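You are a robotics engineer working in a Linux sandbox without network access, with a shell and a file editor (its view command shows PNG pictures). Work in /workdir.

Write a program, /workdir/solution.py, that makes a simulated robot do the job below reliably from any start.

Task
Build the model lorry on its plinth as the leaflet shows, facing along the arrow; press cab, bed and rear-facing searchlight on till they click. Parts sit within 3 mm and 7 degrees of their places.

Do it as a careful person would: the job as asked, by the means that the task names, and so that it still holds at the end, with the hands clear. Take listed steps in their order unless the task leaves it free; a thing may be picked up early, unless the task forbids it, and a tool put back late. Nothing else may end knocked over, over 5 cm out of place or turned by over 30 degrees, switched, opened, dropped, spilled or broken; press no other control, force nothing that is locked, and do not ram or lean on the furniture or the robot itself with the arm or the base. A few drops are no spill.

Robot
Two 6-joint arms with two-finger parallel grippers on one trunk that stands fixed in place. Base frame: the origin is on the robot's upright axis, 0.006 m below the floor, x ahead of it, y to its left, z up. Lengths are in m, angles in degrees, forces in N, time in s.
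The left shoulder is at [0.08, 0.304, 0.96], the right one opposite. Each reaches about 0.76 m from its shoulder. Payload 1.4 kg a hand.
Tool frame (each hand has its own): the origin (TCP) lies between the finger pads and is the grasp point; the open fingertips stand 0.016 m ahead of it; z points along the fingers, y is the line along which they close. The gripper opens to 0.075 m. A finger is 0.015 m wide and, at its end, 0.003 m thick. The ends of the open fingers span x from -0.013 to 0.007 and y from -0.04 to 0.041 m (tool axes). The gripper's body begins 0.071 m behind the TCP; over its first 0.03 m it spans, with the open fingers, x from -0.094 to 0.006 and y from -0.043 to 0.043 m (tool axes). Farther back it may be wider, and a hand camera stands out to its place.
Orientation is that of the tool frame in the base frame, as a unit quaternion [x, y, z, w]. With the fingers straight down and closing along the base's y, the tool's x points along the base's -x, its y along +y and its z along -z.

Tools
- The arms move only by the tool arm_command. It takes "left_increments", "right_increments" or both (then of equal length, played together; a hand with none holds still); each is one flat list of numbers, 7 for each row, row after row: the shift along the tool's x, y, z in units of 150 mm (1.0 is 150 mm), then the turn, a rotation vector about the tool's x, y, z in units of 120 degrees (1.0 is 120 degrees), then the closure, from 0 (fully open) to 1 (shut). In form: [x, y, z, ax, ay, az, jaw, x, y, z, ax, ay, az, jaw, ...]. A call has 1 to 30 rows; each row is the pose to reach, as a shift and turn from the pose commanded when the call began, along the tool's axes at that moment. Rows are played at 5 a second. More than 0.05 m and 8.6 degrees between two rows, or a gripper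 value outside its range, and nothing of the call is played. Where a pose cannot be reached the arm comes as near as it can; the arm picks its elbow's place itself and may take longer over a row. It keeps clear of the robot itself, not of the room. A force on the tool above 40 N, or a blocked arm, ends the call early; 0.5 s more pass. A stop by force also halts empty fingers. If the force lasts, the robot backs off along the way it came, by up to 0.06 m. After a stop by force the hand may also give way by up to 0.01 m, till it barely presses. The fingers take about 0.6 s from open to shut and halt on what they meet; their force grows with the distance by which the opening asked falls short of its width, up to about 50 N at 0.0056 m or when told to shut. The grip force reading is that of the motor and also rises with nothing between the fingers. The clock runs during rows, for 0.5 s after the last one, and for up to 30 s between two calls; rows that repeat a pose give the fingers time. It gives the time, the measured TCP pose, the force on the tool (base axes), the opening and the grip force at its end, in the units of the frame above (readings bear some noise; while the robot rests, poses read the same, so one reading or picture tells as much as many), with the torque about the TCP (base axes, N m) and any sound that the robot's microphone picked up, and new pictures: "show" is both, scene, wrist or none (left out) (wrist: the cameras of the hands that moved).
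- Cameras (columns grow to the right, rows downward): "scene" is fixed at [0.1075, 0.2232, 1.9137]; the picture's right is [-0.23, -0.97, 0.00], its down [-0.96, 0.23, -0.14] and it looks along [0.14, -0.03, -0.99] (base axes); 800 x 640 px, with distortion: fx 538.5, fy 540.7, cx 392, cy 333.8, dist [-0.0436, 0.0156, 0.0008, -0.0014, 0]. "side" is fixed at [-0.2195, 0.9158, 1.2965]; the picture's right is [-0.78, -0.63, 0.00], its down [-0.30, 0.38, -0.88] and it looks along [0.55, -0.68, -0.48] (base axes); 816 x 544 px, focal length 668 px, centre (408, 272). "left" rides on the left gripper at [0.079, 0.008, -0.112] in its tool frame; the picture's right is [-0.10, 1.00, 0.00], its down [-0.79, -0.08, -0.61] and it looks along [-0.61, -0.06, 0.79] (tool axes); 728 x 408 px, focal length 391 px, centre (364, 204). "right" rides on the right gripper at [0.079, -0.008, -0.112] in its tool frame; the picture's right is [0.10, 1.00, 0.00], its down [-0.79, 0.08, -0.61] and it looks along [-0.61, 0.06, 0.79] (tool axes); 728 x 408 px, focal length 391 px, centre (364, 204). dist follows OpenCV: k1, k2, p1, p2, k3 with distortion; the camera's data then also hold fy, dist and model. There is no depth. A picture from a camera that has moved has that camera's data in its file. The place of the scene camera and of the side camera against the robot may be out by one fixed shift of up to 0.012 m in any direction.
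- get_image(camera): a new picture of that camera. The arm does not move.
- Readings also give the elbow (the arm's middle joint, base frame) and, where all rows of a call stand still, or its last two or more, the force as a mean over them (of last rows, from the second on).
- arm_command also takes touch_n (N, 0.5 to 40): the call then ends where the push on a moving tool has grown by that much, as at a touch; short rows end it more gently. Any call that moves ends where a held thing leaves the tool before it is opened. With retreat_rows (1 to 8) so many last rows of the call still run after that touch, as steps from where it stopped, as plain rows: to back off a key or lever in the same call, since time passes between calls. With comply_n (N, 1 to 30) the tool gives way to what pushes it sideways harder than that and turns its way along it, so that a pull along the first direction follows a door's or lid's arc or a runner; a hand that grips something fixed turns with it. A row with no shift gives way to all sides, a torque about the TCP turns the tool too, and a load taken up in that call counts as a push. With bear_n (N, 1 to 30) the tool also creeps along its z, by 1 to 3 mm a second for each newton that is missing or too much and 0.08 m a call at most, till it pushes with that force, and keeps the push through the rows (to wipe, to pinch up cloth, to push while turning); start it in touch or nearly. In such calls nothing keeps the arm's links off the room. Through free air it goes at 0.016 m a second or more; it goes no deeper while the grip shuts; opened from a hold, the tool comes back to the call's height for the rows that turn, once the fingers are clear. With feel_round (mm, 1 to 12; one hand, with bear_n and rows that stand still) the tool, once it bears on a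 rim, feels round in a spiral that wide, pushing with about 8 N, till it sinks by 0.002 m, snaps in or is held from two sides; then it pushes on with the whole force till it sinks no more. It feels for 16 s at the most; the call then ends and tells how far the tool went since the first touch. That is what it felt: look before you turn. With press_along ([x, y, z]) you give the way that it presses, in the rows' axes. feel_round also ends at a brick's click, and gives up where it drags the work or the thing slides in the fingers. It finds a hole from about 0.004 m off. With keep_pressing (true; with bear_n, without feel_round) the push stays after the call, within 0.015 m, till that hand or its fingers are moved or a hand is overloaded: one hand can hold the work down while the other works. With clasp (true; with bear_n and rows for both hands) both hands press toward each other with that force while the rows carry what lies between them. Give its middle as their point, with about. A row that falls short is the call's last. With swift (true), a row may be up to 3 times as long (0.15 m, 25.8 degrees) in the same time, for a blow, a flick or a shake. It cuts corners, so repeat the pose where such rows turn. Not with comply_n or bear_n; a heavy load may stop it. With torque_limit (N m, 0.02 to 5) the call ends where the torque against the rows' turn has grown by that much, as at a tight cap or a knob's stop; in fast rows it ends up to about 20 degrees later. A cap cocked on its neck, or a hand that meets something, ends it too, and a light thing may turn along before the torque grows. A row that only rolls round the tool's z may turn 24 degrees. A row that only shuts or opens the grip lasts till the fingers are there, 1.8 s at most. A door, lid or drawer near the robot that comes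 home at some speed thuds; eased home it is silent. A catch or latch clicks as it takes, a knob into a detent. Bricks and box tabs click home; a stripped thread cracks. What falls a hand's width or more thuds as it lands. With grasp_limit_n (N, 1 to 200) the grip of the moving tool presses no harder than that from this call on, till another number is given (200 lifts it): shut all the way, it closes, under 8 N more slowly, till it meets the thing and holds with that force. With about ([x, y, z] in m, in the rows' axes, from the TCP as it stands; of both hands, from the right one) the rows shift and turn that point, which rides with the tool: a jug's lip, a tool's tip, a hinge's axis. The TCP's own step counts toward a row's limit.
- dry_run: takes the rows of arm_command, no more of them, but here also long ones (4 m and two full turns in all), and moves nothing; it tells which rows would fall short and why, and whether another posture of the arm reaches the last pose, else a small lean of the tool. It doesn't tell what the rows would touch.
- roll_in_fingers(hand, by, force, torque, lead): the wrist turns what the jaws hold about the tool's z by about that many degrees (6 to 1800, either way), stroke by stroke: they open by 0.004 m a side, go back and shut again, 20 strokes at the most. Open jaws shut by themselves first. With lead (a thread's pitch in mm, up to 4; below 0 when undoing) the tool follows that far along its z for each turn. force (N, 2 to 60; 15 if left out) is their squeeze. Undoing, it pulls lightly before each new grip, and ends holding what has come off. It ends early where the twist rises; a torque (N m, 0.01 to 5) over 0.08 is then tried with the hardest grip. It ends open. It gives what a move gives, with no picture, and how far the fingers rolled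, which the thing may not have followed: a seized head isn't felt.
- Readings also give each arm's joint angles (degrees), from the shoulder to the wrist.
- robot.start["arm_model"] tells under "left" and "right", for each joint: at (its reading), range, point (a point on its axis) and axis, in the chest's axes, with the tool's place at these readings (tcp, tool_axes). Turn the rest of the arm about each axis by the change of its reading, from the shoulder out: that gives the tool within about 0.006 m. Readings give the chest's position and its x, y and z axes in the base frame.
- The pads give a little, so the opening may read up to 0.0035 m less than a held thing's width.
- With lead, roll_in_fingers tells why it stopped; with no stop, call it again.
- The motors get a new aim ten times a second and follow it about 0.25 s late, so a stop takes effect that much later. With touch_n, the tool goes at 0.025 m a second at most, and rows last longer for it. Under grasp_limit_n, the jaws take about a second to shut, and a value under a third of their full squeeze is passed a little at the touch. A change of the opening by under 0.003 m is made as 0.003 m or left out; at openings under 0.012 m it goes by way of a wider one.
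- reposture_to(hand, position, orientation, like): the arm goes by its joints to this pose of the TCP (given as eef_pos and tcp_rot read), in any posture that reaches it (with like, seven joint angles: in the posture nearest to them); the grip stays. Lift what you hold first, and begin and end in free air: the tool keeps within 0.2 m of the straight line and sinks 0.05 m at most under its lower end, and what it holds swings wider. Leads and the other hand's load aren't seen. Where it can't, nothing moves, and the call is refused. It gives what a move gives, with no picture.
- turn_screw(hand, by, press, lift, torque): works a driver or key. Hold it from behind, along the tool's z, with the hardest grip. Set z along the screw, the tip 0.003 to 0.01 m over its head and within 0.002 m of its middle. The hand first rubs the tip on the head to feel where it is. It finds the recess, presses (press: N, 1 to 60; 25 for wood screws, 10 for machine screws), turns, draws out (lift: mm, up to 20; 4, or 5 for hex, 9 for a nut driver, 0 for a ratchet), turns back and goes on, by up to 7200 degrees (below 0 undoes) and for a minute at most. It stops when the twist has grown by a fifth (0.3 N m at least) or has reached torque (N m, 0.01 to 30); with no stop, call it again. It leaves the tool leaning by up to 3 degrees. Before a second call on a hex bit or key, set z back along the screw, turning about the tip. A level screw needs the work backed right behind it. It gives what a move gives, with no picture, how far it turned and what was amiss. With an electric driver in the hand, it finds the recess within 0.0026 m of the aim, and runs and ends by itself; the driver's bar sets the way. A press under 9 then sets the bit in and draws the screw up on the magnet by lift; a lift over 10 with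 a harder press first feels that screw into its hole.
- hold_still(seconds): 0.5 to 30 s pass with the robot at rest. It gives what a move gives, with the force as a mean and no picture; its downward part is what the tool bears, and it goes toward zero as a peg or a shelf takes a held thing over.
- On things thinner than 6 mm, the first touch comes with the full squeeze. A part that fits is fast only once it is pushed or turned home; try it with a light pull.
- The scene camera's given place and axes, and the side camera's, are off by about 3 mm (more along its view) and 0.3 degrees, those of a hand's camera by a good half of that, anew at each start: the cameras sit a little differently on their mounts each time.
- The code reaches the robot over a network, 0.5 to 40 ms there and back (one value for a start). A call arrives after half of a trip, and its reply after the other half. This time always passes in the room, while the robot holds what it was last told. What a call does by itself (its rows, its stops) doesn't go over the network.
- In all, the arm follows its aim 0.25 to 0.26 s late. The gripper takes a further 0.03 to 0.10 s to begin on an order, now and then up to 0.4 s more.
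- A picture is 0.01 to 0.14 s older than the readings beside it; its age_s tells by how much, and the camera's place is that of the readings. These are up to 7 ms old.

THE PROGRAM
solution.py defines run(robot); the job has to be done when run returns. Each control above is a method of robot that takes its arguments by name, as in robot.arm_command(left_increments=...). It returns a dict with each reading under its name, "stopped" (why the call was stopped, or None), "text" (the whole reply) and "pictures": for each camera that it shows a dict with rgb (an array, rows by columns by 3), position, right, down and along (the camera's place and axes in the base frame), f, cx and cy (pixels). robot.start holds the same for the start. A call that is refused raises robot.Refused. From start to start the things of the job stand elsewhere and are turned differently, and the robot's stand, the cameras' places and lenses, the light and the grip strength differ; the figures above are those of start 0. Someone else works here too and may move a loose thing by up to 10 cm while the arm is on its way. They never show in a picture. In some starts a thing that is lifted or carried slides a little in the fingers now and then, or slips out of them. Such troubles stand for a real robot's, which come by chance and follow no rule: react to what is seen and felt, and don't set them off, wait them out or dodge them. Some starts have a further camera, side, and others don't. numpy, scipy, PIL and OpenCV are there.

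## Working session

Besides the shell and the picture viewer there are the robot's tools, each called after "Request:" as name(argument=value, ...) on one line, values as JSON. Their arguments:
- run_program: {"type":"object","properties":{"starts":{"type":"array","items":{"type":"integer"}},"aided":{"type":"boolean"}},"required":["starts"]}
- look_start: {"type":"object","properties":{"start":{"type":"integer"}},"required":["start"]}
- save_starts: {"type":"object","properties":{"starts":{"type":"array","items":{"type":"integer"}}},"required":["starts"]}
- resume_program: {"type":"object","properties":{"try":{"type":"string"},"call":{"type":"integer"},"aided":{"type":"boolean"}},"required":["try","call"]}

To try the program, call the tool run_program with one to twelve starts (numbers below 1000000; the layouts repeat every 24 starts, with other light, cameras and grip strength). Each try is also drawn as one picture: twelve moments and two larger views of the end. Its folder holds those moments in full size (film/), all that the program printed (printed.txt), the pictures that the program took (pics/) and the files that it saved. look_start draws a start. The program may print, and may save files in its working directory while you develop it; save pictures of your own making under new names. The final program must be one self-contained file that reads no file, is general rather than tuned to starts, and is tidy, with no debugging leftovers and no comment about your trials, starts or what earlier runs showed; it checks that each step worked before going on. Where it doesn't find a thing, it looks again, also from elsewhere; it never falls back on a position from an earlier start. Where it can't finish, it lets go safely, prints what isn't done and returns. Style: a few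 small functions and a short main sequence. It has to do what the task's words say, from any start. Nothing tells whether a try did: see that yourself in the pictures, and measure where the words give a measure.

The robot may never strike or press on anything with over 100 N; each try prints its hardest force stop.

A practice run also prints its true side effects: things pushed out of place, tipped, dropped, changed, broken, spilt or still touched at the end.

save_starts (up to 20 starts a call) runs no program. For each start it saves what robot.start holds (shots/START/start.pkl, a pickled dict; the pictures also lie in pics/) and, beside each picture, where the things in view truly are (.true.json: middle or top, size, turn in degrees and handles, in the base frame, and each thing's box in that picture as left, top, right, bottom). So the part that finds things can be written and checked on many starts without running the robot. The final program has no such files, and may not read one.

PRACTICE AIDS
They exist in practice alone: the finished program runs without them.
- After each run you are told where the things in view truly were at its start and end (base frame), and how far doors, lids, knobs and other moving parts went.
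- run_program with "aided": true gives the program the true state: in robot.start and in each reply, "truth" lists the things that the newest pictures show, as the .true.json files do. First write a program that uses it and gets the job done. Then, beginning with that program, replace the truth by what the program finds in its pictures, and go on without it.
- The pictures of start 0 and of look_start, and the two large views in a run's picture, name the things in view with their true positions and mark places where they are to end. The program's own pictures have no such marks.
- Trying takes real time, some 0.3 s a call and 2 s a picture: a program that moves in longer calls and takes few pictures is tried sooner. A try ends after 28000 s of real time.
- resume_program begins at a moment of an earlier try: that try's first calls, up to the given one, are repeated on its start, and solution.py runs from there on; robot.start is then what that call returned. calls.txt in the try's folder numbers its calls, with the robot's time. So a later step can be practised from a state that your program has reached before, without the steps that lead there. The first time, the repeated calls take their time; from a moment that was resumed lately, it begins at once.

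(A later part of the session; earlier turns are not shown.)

View /tmp/ends.png

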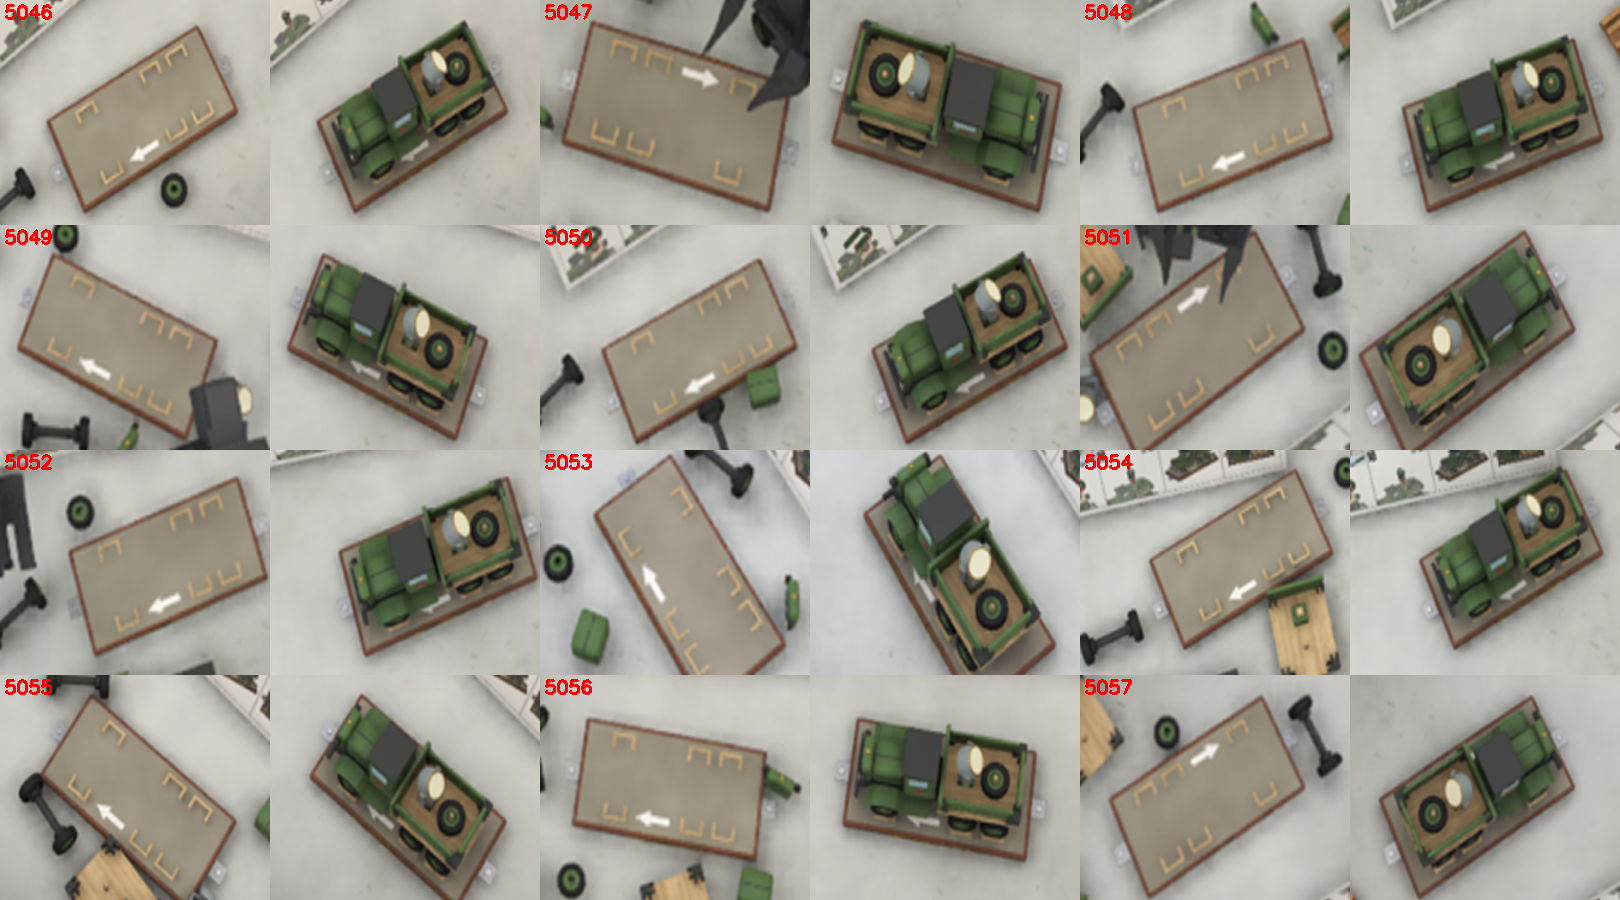

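```bash
cd /workdir && for s in 5046 5048 5053; do echo == $s; awk 'NF>4' runs/067_start$s/calls.txt | head -5 | cut -c1-200; ls runs/067_start$s/pics | grep scene.png | tr '\n' ' '; echo; done
cat > /tmp/mo2.py <<'E'
import glob,numpy as np,cv2,os
rows=[]
for s in (5046,5048,5053):
    sc=sorted(glob.glob(f'runs/067_start{s}/pics/*scene*.png'))[2:10]
    t=[]
    for f in sc:
        im=cv2.resize(cv2.imread(f),(400,320),interpolation=cv2.INTER_AREA); cv2.putText(im,f'{s} '+os.path.basename(f)[:4],(4,18),0,.6,(0,0,255),2); t.append(im[:280])
    while len(t)<8: t.append(0*t[0])
    rows+= [np.hstack(t[:4]),np.hstack(t[4:])]
cv2.imwrite('/tmp/set.png',np.vstack(rows))
E
python3 /tmp/mo2.py; cmp solution.py runs/067_start5048/solution.py && echo same; grep -n -E "open\(|trace|truth|imwrite|pickle" solution.py
```

```text
== 5046
000_scene.png 001_scene.png 010_scene.png 088_scene.png 1036_scene.png 106_scene.png 1105_scene.png 1192_scene.png 1273_scene.png 1343_scene.png 1397_scene.png 1507_scene.png 183_scene.png 259_scene.png 289_scene.png 371_scene.png 475_scene.png 566_scene.png 627_scene.png 731_scene.png 825_scene.png 951_scene.png 
== 5048
000_scene.png 001_scene.png 010_scene.png 093_scene.png 1069_scene.png 1081_scene.png 109_scene.png 1180_scene.png 1275_scene.png 1368_scene.png 193_scene.png 251_scene.png 351_scene.png 445_scene.png 523_scene.png 613_scene.png 668_scene.png 762_scene.png 874_scene.png 976_scene.png 
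== 5053
000_scene.png 001_scene.png 010_scene.png 082_scene.png 100_scene.png 1069_scene.png 1166_scene.png 1182_scene.png 118_scene.png 1277_scene.png 136_scene.png 1380_scene.png 1467_scene.png 153_scene.png 237_scene.png 327_scene.png 406_scene.png 451_scene.png 529_scene.png 607_scene.png 705_scene.png 764_scene.png 827_scene.png 939_scene.png 
same
```

View /tmp/set.png

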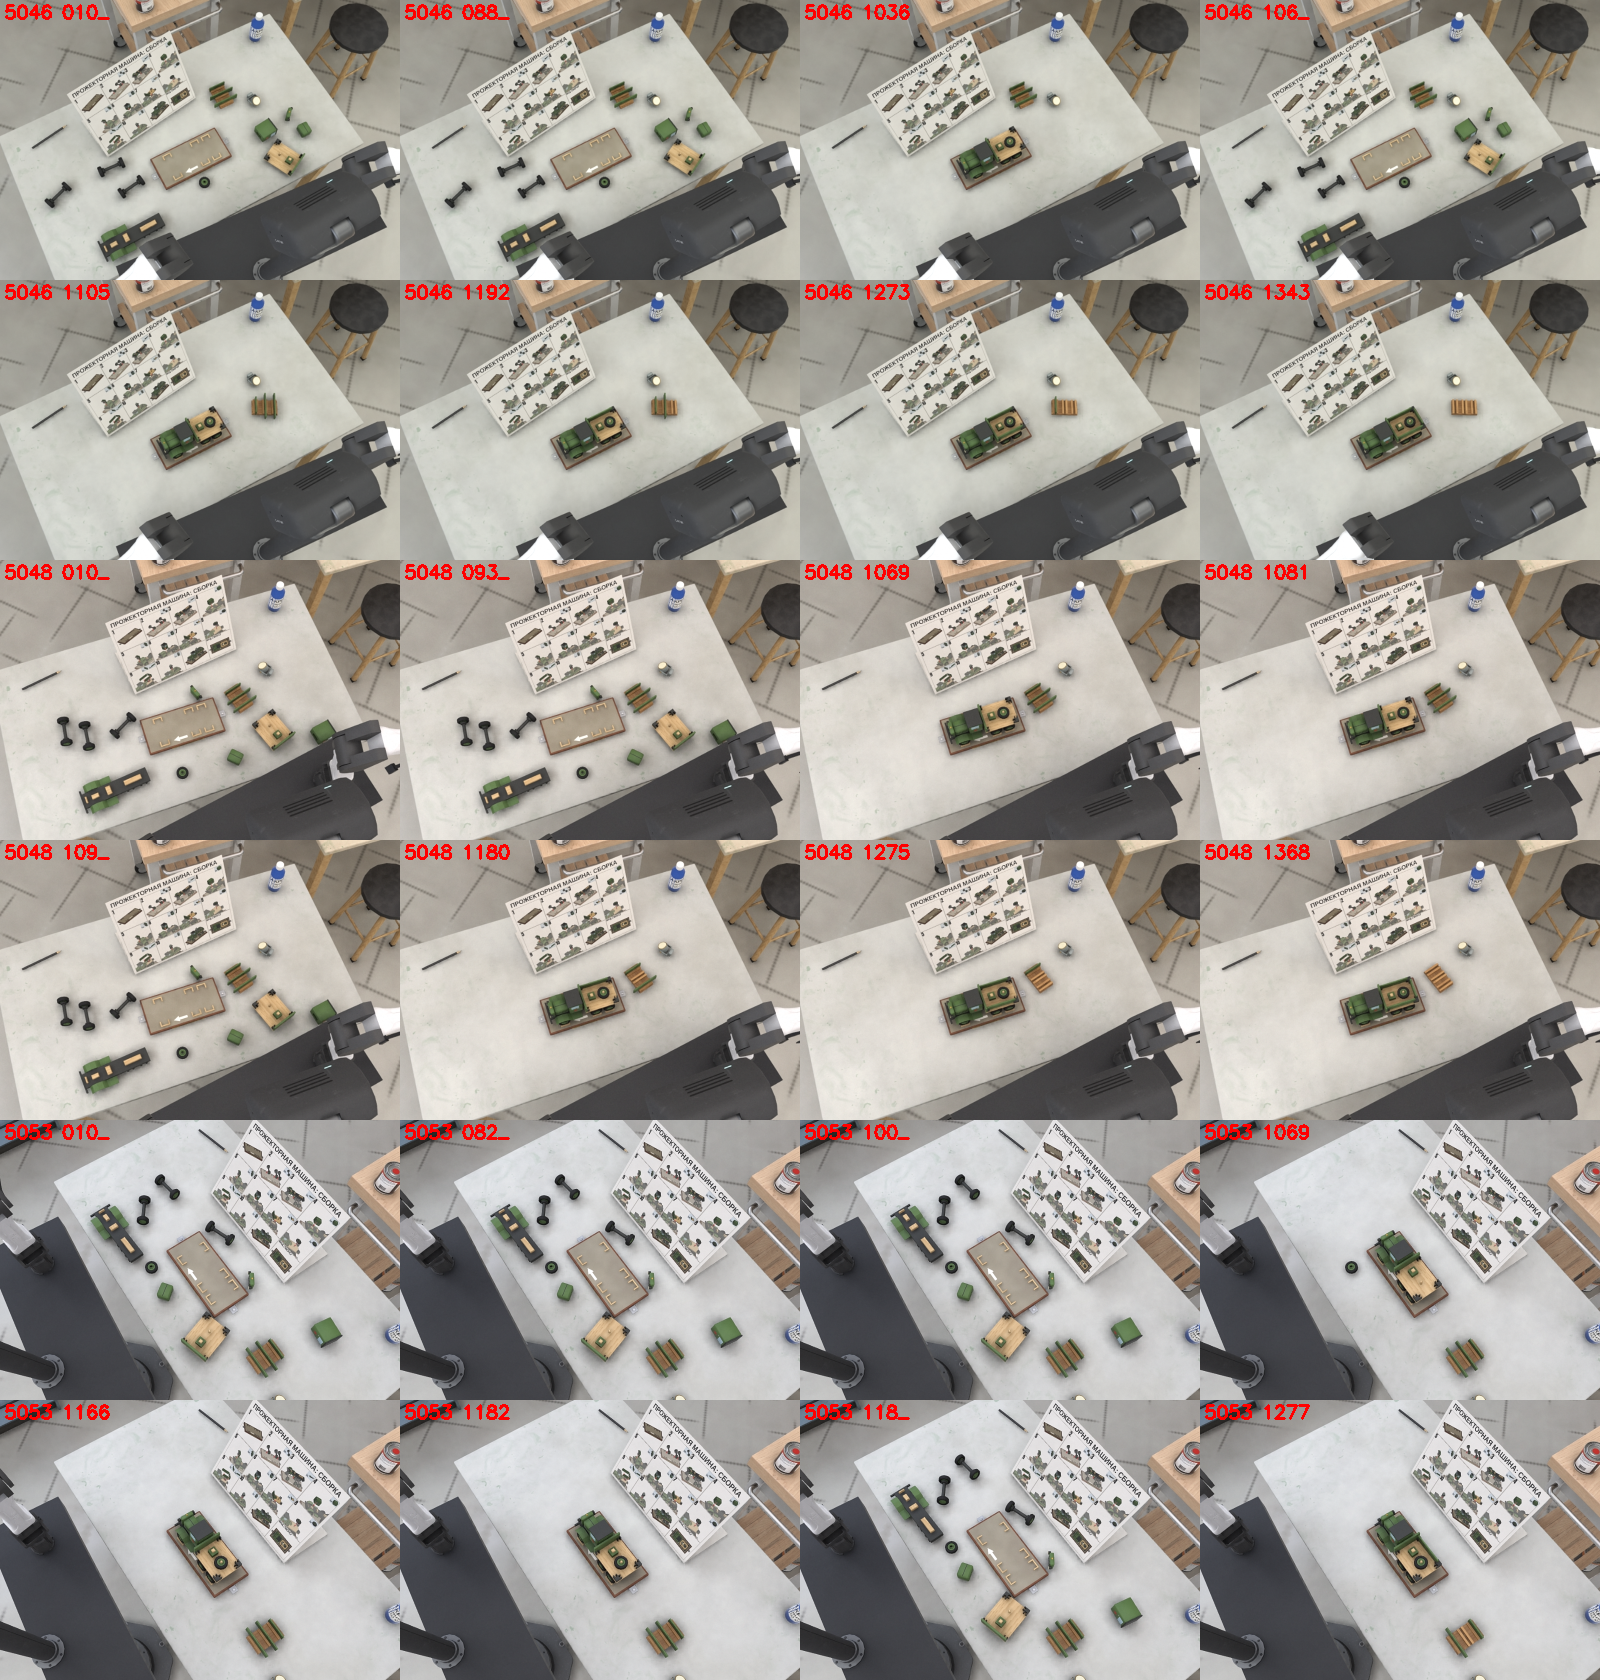

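```bash
cd /workdir && python3 - <<'E'
import numpy as np,cv2
rows=[]
for s,ns in ((5046,(183,259,289,371)),(5048,(193,251,351,445)),(5053,(327,406,451,529))):
    t=[]
    for n in ns:
        im=cv2.resize(cv2.imread(f'runs/067_start{s}/pics/{n}_scene.png'),(400,320),interpolation=cv2.INTER_AREA); cv2.putText(im,f'{s} {n}',(4,18),0,.6,(0,0,255),2); t.append(im[:280])
    rows.append(np.hstack(t))
cv2.imwrite('/tmp/set.png',np.vstack(rows))
E
```

```text
(no output)
```

View /tmp/set.png

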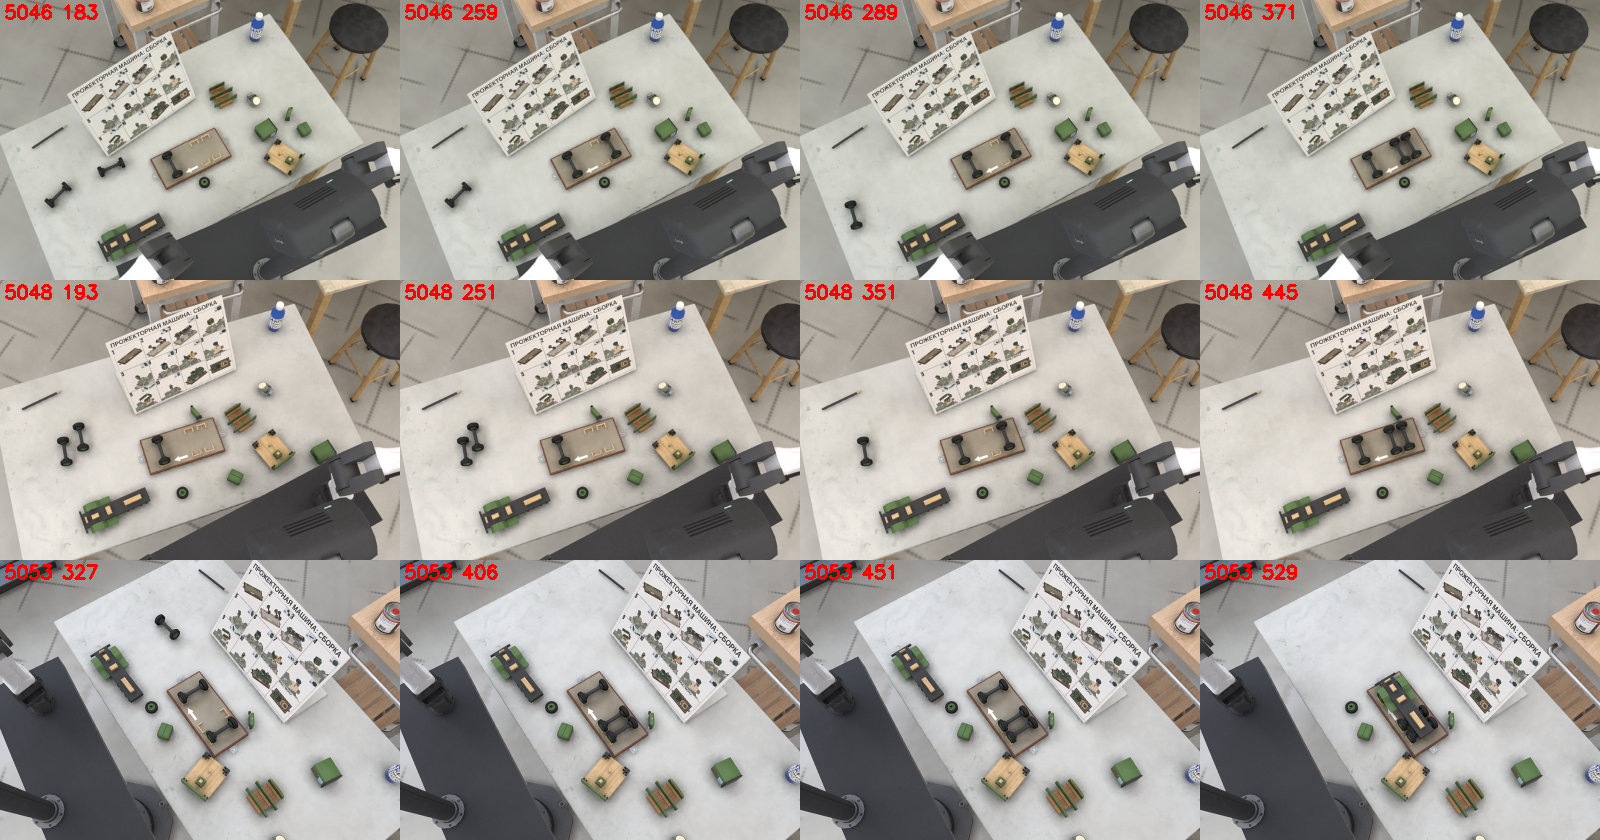

